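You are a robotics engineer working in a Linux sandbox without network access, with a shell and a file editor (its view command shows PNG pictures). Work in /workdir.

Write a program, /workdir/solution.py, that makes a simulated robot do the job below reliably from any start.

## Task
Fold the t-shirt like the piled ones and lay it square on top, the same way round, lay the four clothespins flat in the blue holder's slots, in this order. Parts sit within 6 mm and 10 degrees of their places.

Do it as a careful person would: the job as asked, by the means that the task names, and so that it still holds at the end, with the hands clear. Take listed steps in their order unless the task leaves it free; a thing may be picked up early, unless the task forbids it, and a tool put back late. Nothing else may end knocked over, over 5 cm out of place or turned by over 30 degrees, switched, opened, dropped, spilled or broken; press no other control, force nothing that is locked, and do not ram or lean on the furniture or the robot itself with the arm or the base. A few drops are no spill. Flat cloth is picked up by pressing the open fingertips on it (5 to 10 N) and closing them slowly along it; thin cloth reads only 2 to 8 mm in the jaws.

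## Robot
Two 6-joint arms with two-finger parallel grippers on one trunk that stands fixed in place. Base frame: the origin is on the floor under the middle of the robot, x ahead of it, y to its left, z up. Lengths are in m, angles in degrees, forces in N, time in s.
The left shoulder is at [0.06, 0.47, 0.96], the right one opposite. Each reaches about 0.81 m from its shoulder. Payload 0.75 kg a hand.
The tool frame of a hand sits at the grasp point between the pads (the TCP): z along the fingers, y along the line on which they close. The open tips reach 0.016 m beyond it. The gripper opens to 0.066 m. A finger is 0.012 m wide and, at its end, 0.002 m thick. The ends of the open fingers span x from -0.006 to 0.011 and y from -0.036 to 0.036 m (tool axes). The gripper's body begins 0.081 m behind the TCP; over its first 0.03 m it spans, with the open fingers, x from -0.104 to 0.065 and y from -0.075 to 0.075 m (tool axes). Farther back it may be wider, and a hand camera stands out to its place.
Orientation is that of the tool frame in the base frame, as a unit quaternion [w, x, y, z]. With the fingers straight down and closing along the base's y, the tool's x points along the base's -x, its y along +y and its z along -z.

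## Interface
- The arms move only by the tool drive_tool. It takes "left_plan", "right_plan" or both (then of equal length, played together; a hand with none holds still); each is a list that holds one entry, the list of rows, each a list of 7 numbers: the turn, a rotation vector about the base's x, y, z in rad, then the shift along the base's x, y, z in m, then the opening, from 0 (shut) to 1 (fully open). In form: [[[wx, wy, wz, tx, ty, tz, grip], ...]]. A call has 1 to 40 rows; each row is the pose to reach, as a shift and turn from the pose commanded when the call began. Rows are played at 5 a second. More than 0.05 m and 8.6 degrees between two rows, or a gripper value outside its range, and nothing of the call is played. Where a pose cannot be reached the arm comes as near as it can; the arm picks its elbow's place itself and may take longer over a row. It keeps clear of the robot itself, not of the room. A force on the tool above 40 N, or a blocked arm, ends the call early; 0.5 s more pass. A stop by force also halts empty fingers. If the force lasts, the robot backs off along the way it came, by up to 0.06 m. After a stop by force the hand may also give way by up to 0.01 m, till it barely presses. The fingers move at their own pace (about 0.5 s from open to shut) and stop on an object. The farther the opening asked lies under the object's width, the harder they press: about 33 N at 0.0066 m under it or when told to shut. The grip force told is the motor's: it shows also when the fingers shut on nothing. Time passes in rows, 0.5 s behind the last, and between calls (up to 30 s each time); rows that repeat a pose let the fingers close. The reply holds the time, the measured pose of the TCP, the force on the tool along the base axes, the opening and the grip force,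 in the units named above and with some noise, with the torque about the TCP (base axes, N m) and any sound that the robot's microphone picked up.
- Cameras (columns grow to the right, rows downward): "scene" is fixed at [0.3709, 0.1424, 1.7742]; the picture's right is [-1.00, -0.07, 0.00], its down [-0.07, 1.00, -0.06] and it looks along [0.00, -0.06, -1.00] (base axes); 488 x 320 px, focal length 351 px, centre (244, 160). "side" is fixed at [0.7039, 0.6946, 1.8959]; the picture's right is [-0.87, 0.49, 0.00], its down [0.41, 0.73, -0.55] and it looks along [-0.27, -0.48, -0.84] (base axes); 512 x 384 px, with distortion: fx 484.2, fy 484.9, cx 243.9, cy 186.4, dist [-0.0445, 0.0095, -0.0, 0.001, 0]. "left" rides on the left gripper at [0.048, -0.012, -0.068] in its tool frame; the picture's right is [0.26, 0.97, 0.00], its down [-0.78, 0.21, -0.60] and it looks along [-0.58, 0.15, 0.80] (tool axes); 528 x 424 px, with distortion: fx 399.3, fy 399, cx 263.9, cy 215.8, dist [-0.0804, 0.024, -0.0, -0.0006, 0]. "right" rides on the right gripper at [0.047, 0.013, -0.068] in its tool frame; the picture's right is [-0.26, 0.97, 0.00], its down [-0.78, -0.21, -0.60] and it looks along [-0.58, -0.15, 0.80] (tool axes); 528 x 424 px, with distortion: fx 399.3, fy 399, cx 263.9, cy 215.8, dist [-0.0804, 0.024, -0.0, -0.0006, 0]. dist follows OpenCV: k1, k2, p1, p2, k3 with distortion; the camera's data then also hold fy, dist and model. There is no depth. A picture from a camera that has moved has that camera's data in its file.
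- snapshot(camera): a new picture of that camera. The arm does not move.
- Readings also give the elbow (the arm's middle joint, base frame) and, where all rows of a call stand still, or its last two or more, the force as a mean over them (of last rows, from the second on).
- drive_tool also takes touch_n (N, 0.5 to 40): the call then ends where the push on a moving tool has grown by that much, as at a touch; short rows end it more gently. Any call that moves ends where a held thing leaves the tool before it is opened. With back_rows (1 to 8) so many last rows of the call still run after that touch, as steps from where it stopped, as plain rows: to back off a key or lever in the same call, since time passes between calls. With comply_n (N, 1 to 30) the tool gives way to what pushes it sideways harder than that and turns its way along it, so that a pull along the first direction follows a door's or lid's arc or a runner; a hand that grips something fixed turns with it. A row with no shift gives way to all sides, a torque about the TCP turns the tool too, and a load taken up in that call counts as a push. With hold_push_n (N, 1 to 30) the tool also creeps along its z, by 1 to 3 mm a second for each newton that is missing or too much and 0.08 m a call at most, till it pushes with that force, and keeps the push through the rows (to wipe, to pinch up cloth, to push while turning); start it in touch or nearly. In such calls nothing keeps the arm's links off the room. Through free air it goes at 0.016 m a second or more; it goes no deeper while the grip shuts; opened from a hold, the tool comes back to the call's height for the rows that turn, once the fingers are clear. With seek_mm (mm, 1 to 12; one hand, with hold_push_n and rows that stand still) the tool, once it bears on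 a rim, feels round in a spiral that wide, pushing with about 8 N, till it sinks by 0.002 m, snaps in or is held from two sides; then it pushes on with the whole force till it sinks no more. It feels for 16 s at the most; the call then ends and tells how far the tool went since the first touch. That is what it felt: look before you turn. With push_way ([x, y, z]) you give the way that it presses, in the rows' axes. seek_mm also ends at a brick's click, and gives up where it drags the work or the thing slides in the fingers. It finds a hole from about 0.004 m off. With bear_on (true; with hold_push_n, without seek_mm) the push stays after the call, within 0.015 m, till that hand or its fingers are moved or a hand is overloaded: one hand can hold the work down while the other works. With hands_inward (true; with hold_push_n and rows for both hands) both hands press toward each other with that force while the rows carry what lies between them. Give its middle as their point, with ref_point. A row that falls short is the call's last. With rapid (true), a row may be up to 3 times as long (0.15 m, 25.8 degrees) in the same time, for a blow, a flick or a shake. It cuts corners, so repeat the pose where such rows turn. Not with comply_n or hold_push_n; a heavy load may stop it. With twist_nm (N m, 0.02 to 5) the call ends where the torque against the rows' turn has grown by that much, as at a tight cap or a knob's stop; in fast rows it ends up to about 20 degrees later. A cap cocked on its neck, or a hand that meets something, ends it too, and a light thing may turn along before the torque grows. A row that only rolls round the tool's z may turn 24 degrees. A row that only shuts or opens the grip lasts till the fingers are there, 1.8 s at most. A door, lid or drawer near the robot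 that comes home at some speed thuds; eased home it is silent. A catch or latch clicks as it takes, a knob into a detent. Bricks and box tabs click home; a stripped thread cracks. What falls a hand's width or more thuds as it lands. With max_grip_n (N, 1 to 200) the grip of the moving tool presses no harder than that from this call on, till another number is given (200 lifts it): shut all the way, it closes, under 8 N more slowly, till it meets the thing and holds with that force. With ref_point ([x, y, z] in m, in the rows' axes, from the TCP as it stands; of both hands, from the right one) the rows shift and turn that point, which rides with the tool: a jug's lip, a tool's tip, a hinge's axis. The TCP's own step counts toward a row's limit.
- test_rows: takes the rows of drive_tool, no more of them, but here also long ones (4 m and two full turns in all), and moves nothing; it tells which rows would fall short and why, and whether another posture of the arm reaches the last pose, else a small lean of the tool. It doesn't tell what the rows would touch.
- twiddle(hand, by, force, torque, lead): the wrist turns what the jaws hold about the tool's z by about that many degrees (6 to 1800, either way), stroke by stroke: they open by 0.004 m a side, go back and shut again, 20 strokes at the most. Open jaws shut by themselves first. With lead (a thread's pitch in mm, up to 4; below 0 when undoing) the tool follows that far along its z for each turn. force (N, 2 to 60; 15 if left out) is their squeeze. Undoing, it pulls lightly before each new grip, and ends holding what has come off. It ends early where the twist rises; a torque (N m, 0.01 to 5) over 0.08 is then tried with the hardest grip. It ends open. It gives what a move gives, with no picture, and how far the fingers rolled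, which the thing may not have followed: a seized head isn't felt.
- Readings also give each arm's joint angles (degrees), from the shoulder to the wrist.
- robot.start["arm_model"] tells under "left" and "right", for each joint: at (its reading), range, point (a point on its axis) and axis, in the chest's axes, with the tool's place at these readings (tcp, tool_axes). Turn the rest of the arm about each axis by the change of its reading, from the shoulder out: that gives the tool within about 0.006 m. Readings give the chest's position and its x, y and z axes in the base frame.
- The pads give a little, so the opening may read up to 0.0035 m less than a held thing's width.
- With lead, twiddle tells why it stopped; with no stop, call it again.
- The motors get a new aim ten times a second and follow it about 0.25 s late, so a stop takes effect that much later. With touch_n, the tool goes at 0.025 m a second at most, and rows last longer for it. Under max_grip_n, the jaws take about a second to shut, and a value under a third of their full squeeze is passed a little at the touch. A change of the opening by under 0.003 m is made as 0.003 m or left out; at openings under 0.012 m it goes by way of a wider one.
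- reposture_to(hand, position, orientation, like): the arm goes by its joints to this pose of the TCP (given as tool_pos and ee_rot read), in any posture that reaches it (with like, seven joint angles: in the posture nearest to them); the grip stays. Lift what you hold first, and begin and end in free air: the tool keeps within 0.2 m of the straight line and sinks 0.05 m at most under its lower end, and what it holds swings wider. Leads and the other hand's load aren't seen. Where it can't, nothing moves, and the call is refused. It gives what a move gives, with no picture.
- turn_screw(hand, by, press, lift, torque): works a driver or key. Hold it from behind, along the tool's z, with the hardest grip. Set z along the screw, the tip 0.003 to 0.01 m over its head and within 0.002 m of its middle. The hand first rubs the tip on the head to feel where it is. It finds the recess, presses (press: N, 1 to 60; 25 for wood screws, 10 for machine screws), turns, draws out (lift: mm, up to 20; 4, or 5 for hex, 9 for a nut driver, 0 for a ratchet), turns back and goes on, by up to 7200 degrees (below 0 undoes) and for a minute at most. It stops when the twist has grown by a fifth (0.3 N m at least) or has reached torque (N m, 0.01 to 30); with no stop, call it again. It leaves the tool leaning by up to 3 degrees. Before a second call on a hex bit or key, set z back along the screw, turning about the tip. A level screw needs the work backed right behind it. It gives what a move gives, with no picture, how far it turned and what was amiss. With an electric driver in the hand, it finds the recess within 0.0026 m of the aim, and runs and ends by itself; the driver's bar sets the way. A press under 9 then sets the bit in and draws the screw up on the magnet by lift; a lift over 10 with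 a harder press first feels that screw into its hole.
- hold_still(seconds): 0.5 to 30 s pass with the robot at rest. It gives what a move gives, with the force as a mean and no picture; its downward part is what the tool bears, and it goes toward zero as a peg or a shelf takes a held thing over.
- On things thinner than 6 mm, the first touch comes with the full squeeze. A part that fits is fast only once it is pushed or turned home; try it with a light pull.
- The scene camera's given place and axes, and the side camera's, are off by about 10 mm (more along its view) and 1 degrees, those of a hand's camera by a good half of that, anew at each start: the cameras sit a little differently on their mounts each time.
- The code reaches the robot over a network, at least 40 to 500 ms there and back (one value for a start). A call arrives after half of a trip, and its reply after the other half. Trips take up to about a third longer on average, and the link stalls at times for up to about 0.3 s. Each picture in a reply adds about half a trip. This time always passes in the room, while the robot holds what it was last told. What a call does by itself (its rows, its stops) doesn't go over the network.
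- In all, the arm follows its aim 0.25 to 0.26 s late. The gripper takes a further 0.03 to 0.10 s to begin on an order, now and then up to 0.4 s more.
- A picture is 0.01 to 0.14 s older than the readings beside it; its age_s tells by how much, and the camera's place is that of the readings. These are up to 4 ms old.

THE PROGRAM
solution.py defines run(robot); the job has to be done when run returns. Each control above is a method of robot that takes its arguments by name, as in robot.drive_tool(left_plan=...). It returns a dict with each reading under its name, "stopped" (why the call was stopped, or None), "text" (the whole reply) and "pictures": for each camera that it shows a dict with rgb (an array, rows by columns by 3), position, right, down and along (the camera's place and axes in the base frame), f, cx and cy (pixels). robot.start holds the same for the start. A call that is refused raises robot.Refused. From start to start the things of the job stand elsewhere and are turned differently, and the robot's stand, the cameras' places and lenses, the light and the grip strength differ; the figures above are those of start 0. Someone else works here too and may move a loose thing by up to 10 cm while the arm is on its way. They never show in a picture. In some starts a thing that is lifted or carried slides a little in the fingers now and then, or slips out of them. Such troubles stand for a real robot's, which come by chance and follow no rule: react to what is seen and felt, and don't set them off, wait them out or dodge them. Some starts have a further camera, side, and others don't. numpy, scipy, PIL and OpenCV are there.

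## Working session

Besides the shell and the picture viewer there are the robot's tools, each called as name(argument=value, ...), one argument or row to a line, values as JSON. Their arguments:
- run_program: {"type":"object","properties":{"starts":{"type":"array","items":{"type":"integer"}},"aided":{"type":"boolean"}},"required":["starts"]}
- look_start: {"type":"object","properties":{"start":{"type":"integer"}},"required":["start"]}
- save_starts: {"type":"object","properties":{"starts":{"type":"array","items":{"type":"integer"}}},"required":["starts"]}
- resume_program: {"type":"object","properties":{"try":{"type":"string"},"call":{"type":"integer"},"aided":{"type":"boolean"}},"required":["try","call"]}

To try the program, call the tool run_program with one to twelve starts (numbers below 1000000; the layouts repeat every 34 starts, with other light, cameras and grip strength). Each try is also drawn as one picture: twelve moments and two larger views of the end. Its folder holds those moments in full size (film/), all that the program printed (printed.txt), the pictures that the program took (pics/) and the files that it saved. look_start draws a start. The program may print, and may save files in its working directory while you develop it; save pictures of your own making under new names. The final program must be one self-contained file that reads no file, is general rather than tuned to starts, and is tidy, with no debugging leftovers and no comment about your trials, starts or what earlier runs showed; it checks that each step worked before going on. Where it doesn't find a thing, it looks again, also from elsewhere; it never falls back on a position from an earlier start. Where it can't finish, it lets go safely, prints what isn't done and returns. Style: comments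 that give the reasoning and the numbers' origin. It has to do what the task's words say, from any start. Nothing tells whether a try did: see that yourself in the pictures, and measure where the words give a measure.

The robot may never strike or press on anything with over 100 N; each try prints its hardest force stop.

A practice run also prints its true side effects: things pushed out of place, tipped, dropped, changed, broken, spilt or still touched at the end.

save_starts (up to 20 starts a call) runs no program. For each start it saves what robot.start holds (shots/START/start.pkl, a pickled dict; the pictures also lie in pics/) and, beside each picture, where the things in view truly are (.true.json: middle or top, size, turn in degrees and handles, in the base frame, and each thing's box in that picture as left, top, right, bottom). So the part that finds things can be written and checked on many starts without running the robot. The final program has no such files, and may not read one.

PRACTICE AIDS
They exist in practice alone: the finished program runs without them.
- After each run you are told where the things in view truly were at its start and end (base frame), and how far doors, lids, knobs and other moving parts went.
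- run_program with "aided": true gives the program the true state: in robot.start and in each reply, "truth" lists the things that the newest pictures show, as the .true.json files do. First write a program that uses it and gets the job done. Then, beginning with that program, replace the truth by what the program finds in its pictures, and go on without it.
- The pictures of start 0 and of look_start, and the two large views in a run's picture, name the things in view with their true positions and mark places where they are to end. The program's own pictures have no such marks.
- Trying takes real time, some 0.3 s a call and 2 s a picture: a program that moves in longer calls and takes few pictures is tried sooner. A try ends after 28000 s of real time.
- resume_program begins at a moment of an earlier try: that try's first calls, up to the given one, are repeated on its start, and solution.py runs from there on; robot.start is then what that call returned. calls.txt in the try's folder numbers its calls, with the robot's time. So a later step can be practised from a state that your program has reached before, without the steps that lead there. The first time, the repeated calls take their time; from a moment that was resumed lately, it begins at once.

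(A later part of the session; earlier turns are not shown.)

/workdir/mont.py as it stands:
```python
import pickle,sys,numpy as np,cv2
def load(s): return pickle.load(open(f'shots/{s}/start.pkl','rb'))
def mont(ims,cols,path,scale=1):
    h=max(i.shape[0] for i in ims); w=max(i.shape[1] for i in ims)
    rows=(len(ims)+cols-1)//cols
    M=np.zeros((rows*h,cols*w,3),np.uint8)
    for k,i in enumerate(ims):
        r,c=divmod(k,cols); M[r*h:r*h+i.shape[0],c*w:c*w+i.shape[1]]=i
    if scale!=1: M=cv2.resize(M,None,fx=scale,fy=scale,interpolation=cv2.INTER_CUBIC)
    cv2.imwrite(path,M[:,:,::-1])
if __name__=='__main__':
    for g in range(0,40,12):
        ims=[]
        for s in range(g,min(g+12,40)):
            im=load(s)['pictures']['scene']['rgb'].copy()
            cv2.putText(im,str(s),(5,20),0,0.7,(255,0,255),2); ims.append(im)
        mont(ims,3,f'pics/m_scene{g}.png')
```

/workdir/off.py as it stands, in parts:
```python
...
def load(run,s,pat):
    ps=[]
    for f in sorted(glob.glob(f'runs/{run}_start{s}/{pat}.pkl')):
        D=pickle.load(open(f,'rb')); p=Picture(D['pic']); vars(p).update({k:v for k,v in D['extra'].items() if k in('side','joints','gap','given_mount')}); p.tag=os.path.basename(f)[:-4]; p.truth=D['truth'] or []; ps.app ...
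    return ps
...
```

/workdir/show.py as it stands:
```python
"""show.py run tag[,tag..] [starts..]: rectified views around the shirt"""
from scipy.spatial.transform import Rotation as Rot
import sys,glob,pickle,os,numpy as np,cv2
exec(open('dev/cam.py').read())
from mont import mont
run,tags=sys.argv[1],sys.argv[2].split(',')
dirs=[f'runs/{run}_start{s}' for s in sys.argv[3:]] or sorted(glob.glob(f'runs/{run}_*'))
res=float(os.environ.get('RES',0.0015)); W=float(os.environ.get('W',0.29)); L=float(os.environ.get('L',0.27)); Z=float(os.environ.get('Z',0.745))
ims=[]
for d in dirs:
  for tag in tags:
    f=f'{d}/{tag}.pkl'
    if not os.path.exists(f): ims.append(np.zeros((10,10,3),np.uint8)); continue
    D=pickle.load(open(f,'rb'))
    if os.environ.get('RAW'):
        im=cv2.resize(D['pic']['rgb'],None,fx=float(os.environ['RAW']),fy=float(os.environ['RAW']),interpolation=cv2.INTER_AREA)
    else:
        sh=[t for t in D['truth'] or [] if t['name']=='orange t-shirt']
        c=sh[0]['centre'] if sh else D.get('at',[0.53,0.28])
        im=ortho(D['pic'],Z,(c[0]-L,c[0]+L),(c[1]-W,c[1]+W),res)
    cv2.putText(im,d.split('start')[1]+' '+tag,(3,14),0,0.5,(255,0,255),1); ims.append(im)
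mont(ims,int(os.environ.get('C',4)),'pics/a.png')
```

View /workdir/pics/a.png

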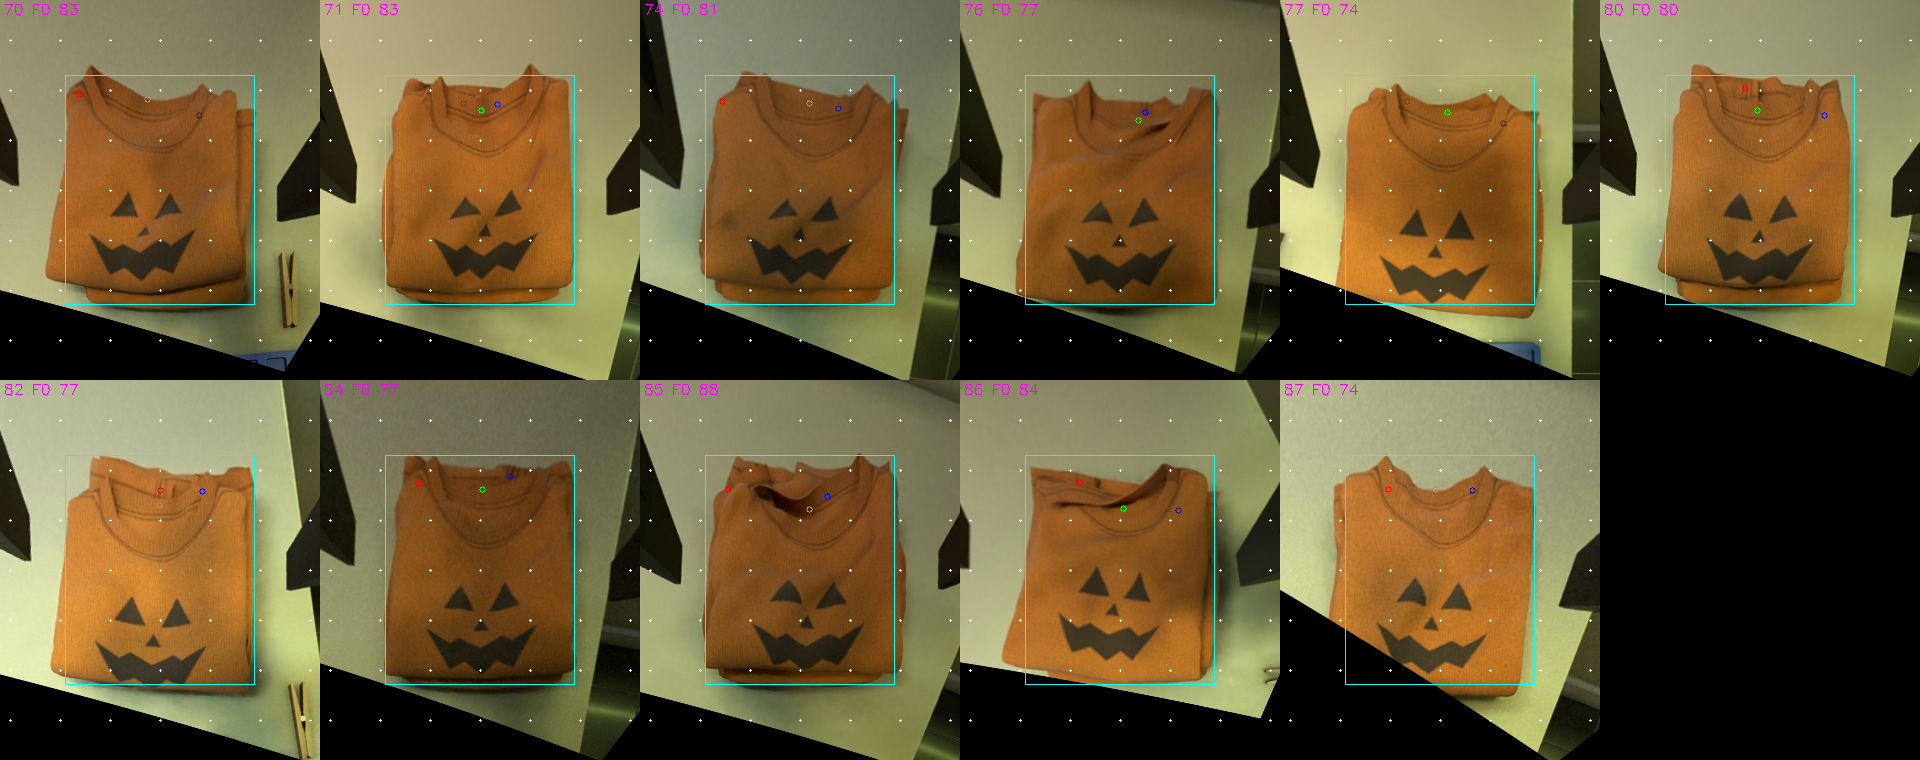

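```bash
cd /workdir && PILE=1 H=0.19 W=0.16 RES=0.001 Z=0.05 C=6 python3 rect.py 038 E0 70 71 74 76 77 80 82 84 85 86 87; python3 ev.py 038 E0 70 71 74 76 77 80 82 84 85 86 87; cat ev.py
```

```text
    70 near L( -95  109) R( -94  -79) far L( 109   66) R(  77  -93) neck(  82    8) hem   81 | seen far  116 left  113 right  -94 | top  85 len 210
    71 near L(-109   94) R(-105  -83) far L( 103   72) R(  83  -74) neck(  40    0) hem   83 | seen far  106 left   99 right  -91 | top  95 len 214
    74 near L( -96   96) R( -99  -83) far L( 119   59) R(  79 -102) neck(  83   -4) hem   84 | seen far  114 left  103 right -102 | top  81 len 212
    76 near L(-118   98) R(-117  -93) far L(  88   80) R(  75  -91) neck(  59  -22) hem   71 | seen far   92 left  104 right  -97 | top  78 len 209
    77 near L(-104  101) R(-126  -88) far L(  96   69) R(  78  -97) neck(  79   -6) hem   77 | seen far  106 left  102 right -103 | top  75 len 221
    80 near L( -90  101) R( -96  -78) far L( 116   66) R( 101  -74) neck(  74    2) hem   82 | seen far  120 left  104 right  -85 | top  80 len 213
    82 near L(-108  103) R(-122  -86) far L( 101   67) R(  87  -77) neck(  60    1) hem   73 | seen far  105 left  108 right  -94 | top  78 len 220
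    84 near L(-108   96) R(-103  -91) far L( 107   73) R(  95  -82) neck(  77   -3) hem   85 | seen far  111 left   96 right  -94 | top  78 len 216
    85 near L(-109   96) R(-106  -93) far L( 108   58) R(  94  -81) neck(  37   -7) hem   73 | seen far  106 left   99 right -102 | top  96 len 214
    86 near L( -93  104) R(-107  -84) far L( 100   83) R(  79  -90) neck(  43    5) hem   68 | seen far  100 left  110 right  -98 | top  85 len 200
    87 near L(-112  104) R(-122  -75) far L(  83  100) R(  83  -83) neck(  78    9) hem   78 | seen far  112 left  111 right  -89 | top  77 len 229
  mean near L(-104  100) R(-109  -85) far L( 103   72) R(  85  -86) neck(  65   -1) hem   78 | seen far  108 left  104 right  -95 | top  83
    sd near L(   8    4) R(  11    6) far L(  10   11) R(   8    9) neck(  17    8) hem    5 | seen far    7 left    5 right    6 | top   7
"""ev.py run tag starts: true corners of the laid shirt in the true pile's frame, and the extent of the orange in the picture"""
exec(open('off.py').read())
run,tag=sys.argv[1:3]; rows=[]
for s in sys.argv[3:]:
    f=f'runs/{run}_start{s}/{tag}.pkl'
    if not os.path.exists(f): print(s,'none'); continue
    D=pickle.load(open(f,'rb')); p=Picture(D['pic']); p.truth=D['truth'] or []
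    sh=things(p,'orange t-shirt')[0]; pl=sorted(things(p,'folded orange t-shirt'),key=lambda t:-t['centre'][2])
    if not pl: print(s,'no pile'); continue
    F=Frame(*pl[0]['centre'][:2],wrap(pl[0]['yaw']+90))
    c=np.array([F.local(np.array(q)) for q in sh['corners']])*1000
    near=c[np.argsort(c[:,0])[:2]]; far=c[np.argsort(c[:,0])[2:]]
    near=near[np.argsort(-near[:,1])]; far=far[np.argsort(-far[:,1])]
    rim=F.local(p.on_plane(p.rim('cloth'),TABLE+0.052))*1000; rim=rim[(abs(rim)<170).all(1)]
    neck=F.local(np.array(sh['neck']))*1000; hem=np.mean([F.local(np.array(q))[0] for q in sh['own_corners'][:2]])*1000
    row=[*near.ravel(),*far.ravel(),*neck,hem,rim[:,0].max(),rim[:,1].max(),rim[:,1].min(),(sh['top_z']-TABLE)*1000]; rows.append(row)
    fmt='near L(%4.0f %4.0f) R(%4.0f %4.0f) far L(%4.0f %4.0f) R(%4.0f %4.0f) neck(%4.0f %4.0f) hem %4.0f | seen far %4.0f left %4.0f right %4.0f | top %3.0f'
    print('%6s'%s,fmt%tuple(row),'len %3.0f'%(rim[:,0].max()-near[:,0].mean()))
print('  mean',fmt%tuple(np.mean(rows,0))); print('    sd',fmt%tuple(np.std(rows,0)))
```

View /workdir/pics/a.png

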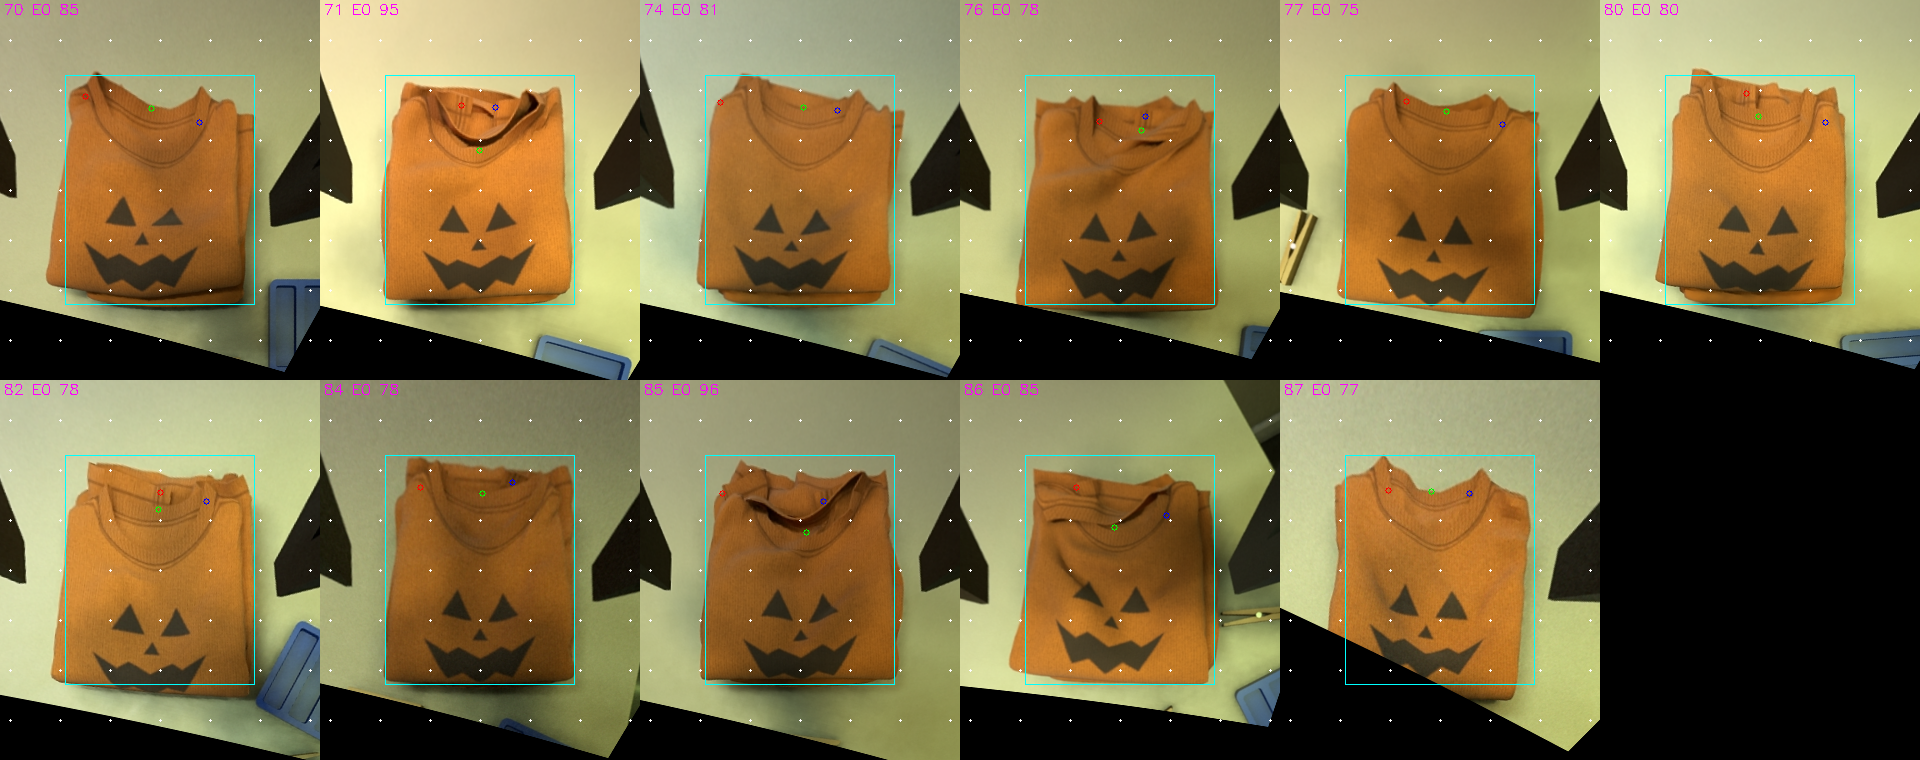

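```bash
cd /workdir && python3 ev.py 036 E0 $(ls -d runs/036_* | sed 's/.*start//') | cut -c1-170; python3 ev.py 035 E0 $(ls -d runs/035_* | sed 's/.*start//') | tail -14 | cut -c1-170; C=4 RAW=0.9 python3 show.py 038 F1 70 71 74 76 77 80 82 84 85 86 87; python3 - <<'EOF'
import pickle
D=pickle.load(open('/workdir/runs/038_start85/F0.pkl','rb'))
for t in D['truth']:
    if 'shirt' in t['name']: print(t)
EOF
```

```text
0 none
12 none
14 none
17 none
2 none
25 none
3 none
33 none
7 none
8 none
     0 near L(-101   91) R(-109  -92) far L( 112   64) R(  72 -115) neck(  82  -15) hem   93 | seen far  120 left   95 right -112 | top  77 len 225
     1 near L( -96  110) R(-105  -80) far L( 109   54) R(  79  -95) neck(  74    3) hem   74 | seen far  107 left  113 right  -97 | top  79 len 208
    10 near L(-106   98) R(-100  -92) far L( 114  100) R( 107  -72) neck(  72   14) hem   94 | seen far  119 left  103 right  -98 | top  78 len 222
    13 near L(-112  108) R(-121  -81) far L(  90   91) R(  81  -79) neck(  69   -2) hem   72 | seen far   94 left  113 right  -88 | top  76 len 211
    15 near L( -93  107) R(-105  -83) far L( 112   86) R( 101  -97) neck(  88    2) hem   94 | seen far  118 left  113 right  -95 | top  81 len 216
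    21 near L(-106  104) R(-106  -86) far L( 108   79) R(  86  -94) neck(  60  -25) hem   84 | seen far  110 left  107 right  -92 | top  83 len 216
    22 near L(-107  111) R(-107  -90) far L(  92   94) R(  68  -97) neck(  74    4) hem   67 | seen far   99 left  117 right  -98 | top  80 len 206
    23 near L(-107   96) R(-108  -95) far L( 111   93) R( 100  -88) neck(  65   -4) hem   93 | seen far  116 left   99 right  -98 | top  76 len 223
    26 near L(-101   99) R( -98  -91) far L( 111   81) R( 107  -89) neck(  91    6) hem   93 | seen far  124 left  101 right -103 | top  78 len 223
    27 near L(-106   97) R( -98  -92) far L( 107   88) R( 100  -83) neck(  76   -5) hem   90 | seen far  109 left  107 right  -95 | top  80 len 211
     4 near L(-113   94) R( -98  -94) far L( 102   79) R(  88  -90) neck(  69   -3) hem   80 | seen far  102 left  101 right  -95 | top  79 len 208
     5 near L( -90  106) R( -96  -81) far L( 122   68) R( 104  -73) neck(  87   -0) hem   82 | seen far  117 left  104 right  -93 | top  80 len 210
  mean near L(-103  102) R(-104  -88) far L( 107   81) R(  91  -89) neck(  76   -2) hem   85 | seen far  111 left  106 right  -97 | top  79
    sd near L(   7    6) R(   7    5) far L(   9   13) R(  13   11) neck(   9   10) hem    9 | seen far    9 left    6 right    6 | top   2
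{'name': 'orange t-shirt', 'centre': [0.613, -0.214, 0.796], 'corners': [[0.497, -0.16, 0.806], [0.567, -0.334, 0.788], [0.754, -0.248, 0.794], [0.704, -0.107, 0.794]], 'top_z': 0.828, 'own_corners': [[0.675, -0.11, 0.801], [0.705, -0.205, 0.803], [0.6, -0.168, 0.8], [0.598, -0.248, 0.787]], 'lies_open': 0.27, 'neck': [0.687, -0.193, 0.812]}
{'name': 'folded orange t-shirt', 'centre': [0.627, -0.207, 0.771], 'size': [0.189, 0.229, 0.021], 'yaw': -68.0, 'tilt': 0, 'foot_top_z': [0.761, 0.782]}
{'name': 'folded orange t-shirt', 'centre': [0.635, -0.2, 0.75], 'size': [0.189, 0.229, 0.021], 'yaw': -70.0, 'tilt': 0, 'foot_top_z': [0.738, 0.762]}Traceback (most recent call last):
  File "/workdir/ev.py", line 19, in <module>
    print('  mean',fmt%tuple(np.mean(rows,0))); print('    sd',fmt%tuple(np.std(rows,0)))
                   ^^^
NameError: name 'fmt' is not defined
```

View /workdir/pics/a.png

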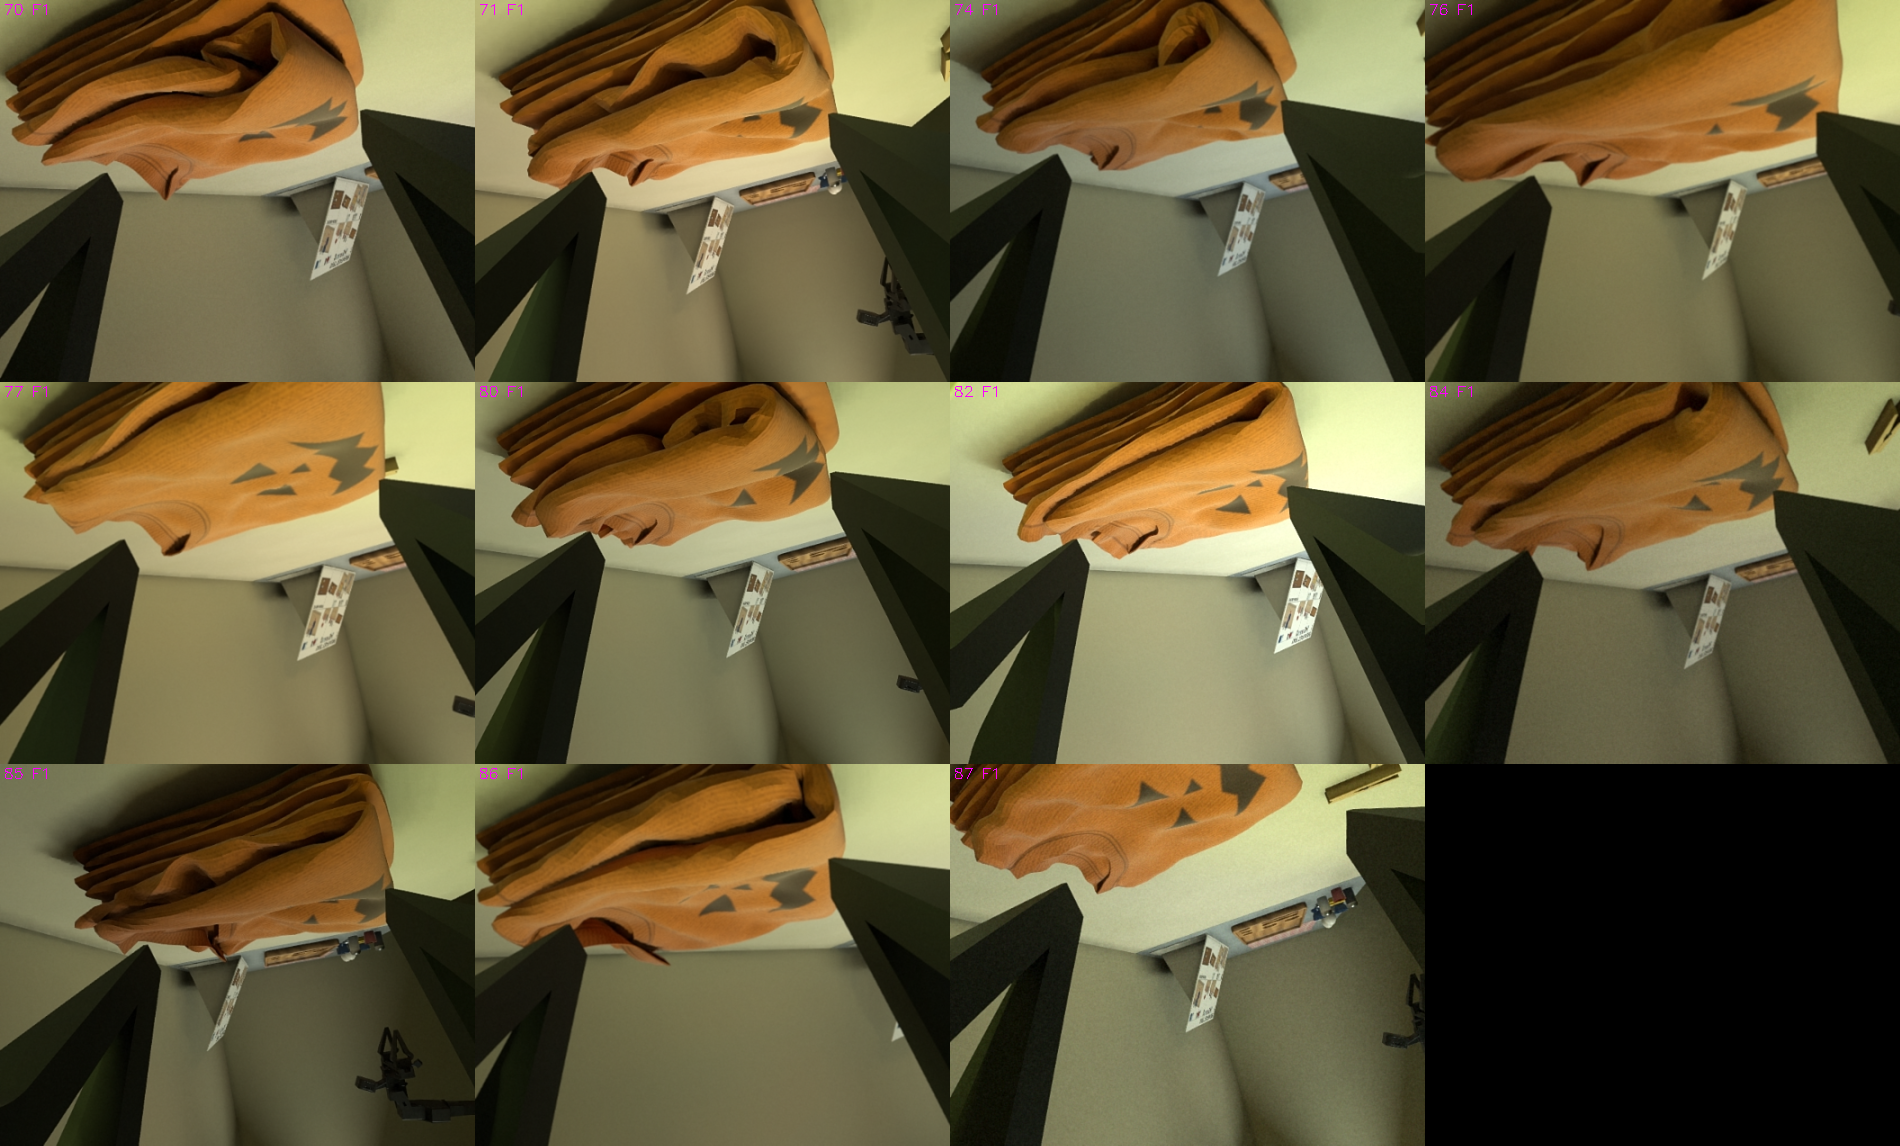

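```bash
cd /workdir && for s in 71 85 86 76 84 82 70; do echo "--- $s"; sed -n '/== Y/,/== E/p' runs/038_start$s/log.txt | grep -v "pic " | cut -c1-150; done | head -90; ls runs/038_start71 | grep '^Y'; cat show.py; grep -n "GRIP_V\b.*=\|^CREASE\|^TOUCH\|^BITE\|^BUNDLE" old/dev03*/f7_cloth.py runs/035_start0/*.py 2>/dev/null | cut -c1-160
```

```text
--- 71
== Y
  fit (3.5, -2.1, -1.1) [449. 178.] 0.36 [0.355 0.173] 171.1
   length 219
pinch True t=457.1 l tip=[67.6 -3.6 10.8] z=[ 0.16 -0.6  -0.78] q=[  17.   33.  118.   83.   34. -146.] F=[-5.4  1.4  9.8] gap=0.0073 
pinch True t=457.1 r tip=[63.1  6.5 11.7] z=[ 0.33  0.54 -0.78] q=[ 58.  55.  68.   2.  17. -15.] F=[-2.7 -1.7  7.1] gap=0.0083 
   SHORT right 0.022 [0.433 0.09  1.   ]  []
>> Yhung [(-178, 19, 269), (-164, -31, 285), (-173, 55, 212), (-157, -62, 203), (-173, -3, 252)] 0.08 287
hung t=477.7 l tip=[-160.6   68.   258.8] z=[ 0.18 -0.54 -0.82] q=[ 56.  39.  47.  13.  62. -16.] F=[ 3.1 -4.9  1. ] gap=0.0064 
hung t=477.7 r tip=[-162.7  -75.9  261.4] z=[-0.17  0.54 -0.82] q=[ 15.  13.  89.  39.  80. -96.] F=[4.1 3.5 0.1] gap=0.0078 
>> Ylaid [(9, 22, 87), (23, -29, 99), (-8, 56, 54), (-11, -53, 57), (13, 0, 71)] 0.2 105
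laid t=487.2 l tip=[23.8 71.  78.8] z=[ 0.3  -0.59 -0.75] q=[ 40.  61.  43.  27.  40. -42.] F=[ 0.3 -2.7  1.7] gap=0.0064 
laid t=487.2 r tip=[ 25.5 -70.7  72.8] z=[-0.06  0.57 -0.82] q=[ 16.  61.  41.  40.  73. -95.] F=[0.  1.7 1.7] gap=0.0078 
   SHORT left 0.033 [0.32 0.49 1.02]  []
   out 5
== E
--- 85
== Y
  fit (6.3, -2.6, -0.6) [449. 183.] 0.36 [0.359 0.19 ] 166.4
   length 226
pinch True t=413.1 l tip=[65.5 -0.7 10.1] z=[ 0.1  -0.61 -0.79] q=[  15.   33.  117.   77.   33. -149.] F=[-5.8 -0.4  9.9] gap=0.0077 
pinch True t=413.1 r tip=[58.2  6.   9.4] z=[ 0.37  0.5  -0.79] q=[ 62.  58.  61. -14.  22.   1.] F=[-4.5 -5.2  6.9] gap=0.0085 
   SHORT right 0.02 [0.43 0.1  1.  ]  []
>> Yhung [(-164, 76, 264), (-160, -34, 271), (-165, 51, 195), (-144, -27, 166), (-174, 1, 256)] 0.09 284
hung t=435.0 l tip=[-158.4   72.8  259.7] z=[ 0.22 -0.53 -0.82] q=[61. 43. 40.  7. 60. -8.] F=[ 1.7 -3.1 -2.6] gap=0.0065 
hung t=435.0 r tip=[-164.4  -73.8  259.7] z=[-0.21  0.53 -0.82] q=[  13.   13.   89.   33.   84. -102.] F=[ 3.9  2.7 -0.5] gap=0.0079 
>> Ylaid [(24, 78, 86), (34, -32, 83), (-15, 53, 66), (-44, -22, 47), (17, 2, 75)] 0.22 105
laid t=443.6 l tip=[29.1 74.  80.9] z=[ 0.28 -0.57 -0.77] q=[ 43.  60.  44.  22.  38. -36.] F=[ 1.6 -1.7  1.4] gap=0.0065 
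laid t=443.6 r tip=[ 31.7 -72.   73.4] z=[-0.09  0.56 -0.83] q=[  16.   61.   42.   34.   74. -100.] F=[-2.1  1.1  1.2] gap=0.0083 
   SHORT left 0.029 [0.32 0.49 1.02]  []
   out 8
== E
--- 86
== Y
  fit (6.4, -1.6, -2.5) [449. 187.] 0.31 [0.356 0.177] 169.0
   length 227
pinch True t=434.2 l tip=[69.1 -3.9 13.8] z=[ 0.14 -0.61 -0.78] q=[  17.   33.  116.   80.   34. -148.] F=[-5.1  0.9 10.7] gap=0.0083 
pinch True t=434.2 r tip=[57.8  7.9 13.4] z=[ 0.34  0.52 -0.78] q=[ 60.  57.  63.  -6.  23. -13.] F=[-4.4 -3.1  7.1] gap=0.0087 
>> Yhung [(-168, 45, 276), (-161, -55, 255), (-176, 53, 192), (-159, -56, 198), (-171, -4, 251)] 0.09 284
hung t=454.0 l tip=[-161.3   68.3  259.8] z=[-0.24 -0.52 -0.82] q=[ 39.  27.  68.  37.  78. -82.] F=[ 5.  -4.4  0.3] gap=0.0078 
hung t=454.0 r tip=[-162.9  -74.   260.7] z=[ 0.25  0.52 -0.82] q=[ 53.   2. 103.   9.  43. -19.] F=[3.6 4.5 0.1] gap=0.008 
>> Ylaid [(21, 45, 87), (33, -56, 68), (-9, 56, 56), (-16, -58, 51), (20, -5, 70)] 0.22 97
laid t=462.4 l tip=[30.  67.8 74.5] z=[ 0.2  -0.65 -0.73] q=[ 38.  61.  44.  37.  43. -88.] F=[ 0.2 -0.9  1.2] gap=0.0078 
laid t=462.4 r tip=[ 32.4 -72.5  75.9] z=[ 0.23  0.52 -0.82] q=[ 27.  32.  97.  43.  32. -73.] F=[-4.1 -0.9  1.2] gap=0.0083 
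   SHORT left 0.025 [0.32 0.49 1.02]  []
   out 10
== E
--- 76
== Y
  fit (5.7, -1.5, -0.8) [449. 184.] 0.37 [0.353 0.182] 166.0
   length 224
pinch True t=416.3 l tip=[70.6 -1.4 12.5] z=[ 0.11 -0.61 -0.78] q=[  18.   33.  116.   73.   35. -147.] F=[-3.3  2.4  9.8] gap=0.0071 
pinch True t=416.3 r tip=[59.4  8.1 12.1] z=[ 0.37  0.51 -0.78] q=[ 62.  57.  64. -15.  22.  -0.] F=[-4.  -4.6  8.2] gap=0.0087 
>> Yhung [(-160, 27, 267), (-169, -37, 270), (-176, 53, 198), (-144, -50, 193), (-173, -3, 258)] 0.08 281
hung t=435.5 l tip=[-162.1   70.7  259.1] z=[ 0.11 -0.56 -0.82] q=[ 57.  32.  60.  13.  56. -27.] F=[ 1.5 -4.8  1.2] gap=0.0066 
hung t=435.5 r tip=[-161.5  -73.1  260.3] z=[-0.1   0.57 -0.82] q=[ 21.   8.  95.  34.  74. -89.] F=[4.3 4.8 0.9] gap=0.0078 
>> Ylaid [(27, 26, 86), (18, -35, 81), (-17, 54, 57), (-25, -49, 55), (15, -4, 73)] 0.21 99
laid t=442.9 l tip=[27.1 69.  76.8] z=[ 0.22 -0.6  -0.77] q=[ 41.  62.  41.  25.  44. -50.] F=[ 2.  -3.6  0.8] gap=0.0068 
laid t=442.9 r tip=[ 29.4 -71.5  74.6] z=[-0.11  0.56 -0.82] q=[ 18.  61.  42.  34.  77. -91.] F=[-9.8  0.   1.4] gap=0.0078 
   SHORT left 0.024 [0.32 0.49 1.02]  []
   out 15
== E
--- 84
== Y
  fit (3.2, -2.5, -2.2) [449. 182.] 0.34 [0.359 0.179] 167.3
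   length 220
pinch True t=470.2 l tip=[71.  -2.8 13.6] z=[ 0.12 -0.61 -0.78] q=[  19.   33.  116.   76.   32. -146.] F=[-4.5  0.5 11. ] gap=0.0081 
pinch True t=470.2 r tip=[60.4  7.7  9.7] z=[ 0.36  0.51 -0.78] q=[60. 58. 61. -8. 26. -6.] F=[-3.5 -4.8  7.2] gap=0.0075 
   SHORT right 0.022 [0.432 0.092 1.   ]  []
>> Yhung [(-165, 65, 259), (-172, -46, 274), (-179, 42, 172), (-142, -58, 197), (-171, -2, 246)] 0.08 288
hung t=492.2 l tip=[-161.5   70.   255.8] z=[ 0.11 -0.56 -0.82] q=[ 57.  33.  59.  13.  54. -25.] F=[ 4.1 -8.6  0.9] gap=0.0073 
hung t=492.2 r tip=[-161.   -73.8  260.1] z=[-0.1   0.56 -0.82] q=[ 22.  11.  92.  34.  77. -86.] F=[5.1 2.9 0.6] gap=0.0073 
>> Ylaid [(18, 68, 79), (18, -44, 88), (-38, 49, 71), (-13, -45, 51), (16, -1, 67)] 0.2 104
laid t=500.5 l tip=[21.3 68.6 76.3] z=[ 0.21 -0.6  -0.77] q=[ 41.  61.  43.  25.  42. -49.] F=[ 0.7 -1.9  1.6] gap=0.0073 
laid t=500.5 r tip=[ 27.3 -71.7  73.5] z=[-0.05  0.57 -0.82] q=[ 19.  60.  42.  34.  76. -88.] F=[-5.2  0.2  0.9] gap=0.0073 
   SHORT left 0.024 [0.32 0.49 1.02]  []
   out 7
== E
--- 82
== Y
  fit (1.8, -3.1, -1.6) [449. 181.] 0.32 [0.358 0.174] 170.3
   length 216
pinch True t=494.5 l tip=[66.7 -3.6 10. ] z=[ 0.15 -0.6  -0.78] q=[  18.   33.  118.   80.   32. -147.] F=[-3.4  0.8  8.3] gap=0.0067 
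pinch True t=494.5 r tip=[60.5  7.  11.1] z=[ 0.33  0.53 -0.78] q=[ 59.  58.  63.  -2.  24. -23.] F=[-4.3 -3.2  6.4] gap=0.0087 
>> Yhung [(-183, 18, 264), (-163, -50, 270), (-156, 58, 190), (-141, -41, 180), (-173, -2, 256)] 0.08 289
hung t=513.9 l tip=[-161.1   68.4  256.5] z=[-0.04 -0.57 -0.82] q=[ 46.  25.  72.  29.  61. -55.] F=[ 5.6 -5.9  0.5] gap=0.0062 
hung t=513.9 r tip=[-162.5  -74.6  260.1] z=[ 0.05  0.57 -0.82] q=[ 35.   5.  99.  30.  59. -69.] F=[ 3.1  4.6 -0.5] gap=0.0081 
>> Ylaid [(-3, 18, 74), (18, -50, 83), (-28, 57, 65), (-41, -33, 50), (7, -2, 73)] 0.2 104
laid t=521.4 l tip=[20.3 67.6 74.6] z=[ 0.16 -0.63 -0.76] q=[ 37.  62.  42.  34.  47. -70.] F=[ 1.2 -1.7  0.6] gap=0.0062 
laid t=521.4 r tip=[ 20.2 -73.4  74.7] z=[ 0.05  0.57 -0.82] q=[ 22.  47.  68.  36.  57. -87.] F=[-6.3 -0.5  1.4] gap=0.0084 
Y0.pkl
Y1.pkl
Yhung.pkl
Ylaid.pkl
"""show.py run tag[,tag..] [starts..]: rectified views around the shirt"""
from scipy.spatial.transform import Rotation as Rot
import sys,glob,pickle,os,numpy as np,cv2
exec(open('dev/cam.py').read())
from mont import mont
run,tags=sys.argv[1],sys.argv[2].split(',')
dirs=[f'runs/{run}_start{s}' for s in sys.argv[3:]] or sorted(glob.glob(f'runs/{run}_*'))
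res=float(os.environ.get('RES',0.0015)); W=float(os.environ.get('W',0.29)); L=float(os.environ.get('L',0.27)); Z=float(os.environ.get('Z',0.745))
ims=[]
for d in dirs:
  for tag in tags:
    f=f'{d}/{tag}.pkl'
    if not os.path.exists(f): ims.append(np.zeros((10,10,3),np.uint8)); continue
    D=pickle.load(open(f,'rb'))
    if os.environ.get('RAW'):
        im=cv2.resize(D['pic']['rgb'],None,fx=float(os.environ['RAW']),fy=float(os.environ['RAW']),interpolation=cv2.INTER_AREA)
    else:
        sh=[t for t in D['truth'] or [] if t['name']=='orange t-shirt']
        c=sh[0]['centre'] if sh else D.get('at',[0.53,0.28])
        im=ortho(D['pic'],Z,(c[0]-L,c[0]+L),(c[1]-W,c[1]+W),res)
    cv2.putText(im,d.split('start')[1]+' '+tag,(3,14),0,0.5,(255,0,255),1); ims.append(im)
mont(ims,int(os.environ.get('C',4)),'pics/a.png')
old/dev031/f7_cloth.py:121:CREASE = 0.093                         # the side creases lie half the pile's width from the middle line
old/dev034/f7_cloth.py:121:CREASE = 0.093                         # the side creases lie half the pile's width from the middle line
old/dev035/f7_cloth.py:9:BUNDLE_PINCH = Pinch(FULL_GAP, 14, 0.018, 0.04)    # the shoulders with sleeves and hem folded onto them
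old/dev035/f7_cloth.py:130:CREASE = 0.093                         # the side creases lie half the pile's width from the middle line
old/dev035/f7_cloth.py:144:BITE, GRIP_V, LAY_BACK = 0.04, 0.07, 0.157
old/dev038/f7_cloth.py:9:BUNDLE_PINCH = Pinch(FULL_GAP, 14, 0.018, 0.04)    # the shoulders with sleeves and hem folded onto them
old/dev038/f7_cloth.py:130:CREASE = 0.09                          # from the middle line: half the pile's width, less the fold's bulge
old/dev038/f7_cloth.py:143:BITE, GRIP_V = 0.04, 0.068
old/dev038/f7_cloth.py:146:TOUCH_DOWN = (-0.163, -0.004)
old/dev038b/f7_cloth.py:9:BUNDLE_PINCH = Pinch(FULL_GAP, 14, 0.018, 0.04)    # the shoulders with sleeves and hem folded onto them
old/dev038b/f7_cloth.py:130:CREASE = 0.09                          # from the middle line: half the pile's width, less the fold's bulge
old/dev038b/f7_cloth.py:143:BITE, GRIP_V = 0.04, 0.068
old/dev038b/f7_cloth.py:146:TOUCH_DOWN = (-0.163, -0.004)
runs/035_start0/solution.py:840:BUNDLE_PINCH = Pinch(FULL_GAP, 14, 0.018, 0.04)    # the shoulders with sleeves and hem folded onto them
runs/035_start0/solution.py:961:CREASE = 0.093                         # the side creases lie half the pile's width from the middle line
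runs/035_start0/solution.py:975:BITE, GRIP_V, LAY_BACK = 0.04, 0.07, 0.157
```

```bash
cd /workdir && cat crop.py | head -30; python3 crop.py 038 Yhung,Ylaid 71 85 86 76 84 82 70 74; for s in 70 71 74 76 77 80 82 84 85 86 87; do grep -h ">> E" runs/038_start$s/log.txt | cut -c1-120; done
```

```text
"""crop.py run tags starts.. : crops of fixed-camera pictures around the shirt (env H half size px, K zoom, C cols)"""
import pickle,cv2,numpy as np,sys,os,glob
from mont import mont
run,tags=sys.argv[1],sys.argv[2].split(','); H=int(os.environ.get('H',80)); K=float(os.environ.get('K',1.5)); ims=[]
for d in [f'runs/{run}_start{s}' for s in sys.argv[3:]] or sorted(glob.glob(f'runs/{run}_*')):
  for tag in tags:
    if not os.path.exists(f'{d}/{tag}.pkl'): ims.append(np.zeros((10,10,3),np.uint8)); continue
    D=pickle.load(open(f'{d}/{tag}.pkl','rb')); p=D['pic']; sh=[t for t in D['truth'] or [] if t['name']=='orange t-shirt']
    c=np.array(sh[0]['centre'] if sh else [0.62,-0.12,0.85])-p['position']; z=c@p['along']
    x,y=int(p['cx']+p['f']*(c@p['right'])/z),int(p['cy']+p['f']*(c@p['down'])/z); x=min(max(x,0),500)+300; y=min(max(y,0),400)+300
    im=cv2.resize(cv2.copyMakeBorder(p['rgb'],300,400,300,400,0)[y-H:y+H,x-H:x+H],None,fx=K,fy=K,interpolation=cv2.INTER_CUBIC)
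    cv2.putText(im,d.split('start')[1]+' '+tag,(3,14),0,0.5,(255,0,255),1); ims.append(im)
mont(ims,int(os.environ.get('C',5)),'pics/a.png')
>> E [(94, 75, 53), (68, -40, 50), (-10, 63, 60), (-9, -46, 51), (82, 8, 53)] 0.24 85
>> E [(84, 18, 62), (82, -16, 57), (0, 61, 56), (-9, -51, 59), (40, 0, 67)] 0.26 95
>> E [(88, 80, 54), (79, -38, 51), (7, 55, 59), (-3, -44, 51), (83, -4, 47)] 0.26 81
>> E [(69, 20, 50), (74, -25, 55), (-17, 55, 56), (-24, -50, 56), (59, -22, 52)] 0.26 78
>> E [(89, 33, 61), (66, -62, 59), (-19, 43, 61), (-4, -42, 50), (79, -6, 52)] 0.27 75
>> E [(96, 14, 59), (68, -65, 56), (-12, 52, 57), (-7, -48, 61), (74, 2, 63)] 0.24 80
>> E [(77, 0, 60), (68, -46, 63), (-32, 57, 66), (-42, -33, 50), (60, 1, 58)] 0.27 78
>> E [(83, 59, 66), (87, -32, 65), (-32, 51, 70), (-14, -46, 51), (77, -3, 53)] 0.26 78
>> E [(77, 78, 62), (68, -23, 66), (-15, 52, 67), (-44, -24, 46), (37, -7, 77)] 0.27 96
>> E [(82, 43, 60), (54, -46, 52), (-4, 58, 59), (-15, -56, 51), (43, 5, 66)] 0.27 85
>> E [(80, 52, 56), (77, -29, 60), (28, 44, 62), (-24, -30, 51), (78, 9, 50)] 0.27 77
```

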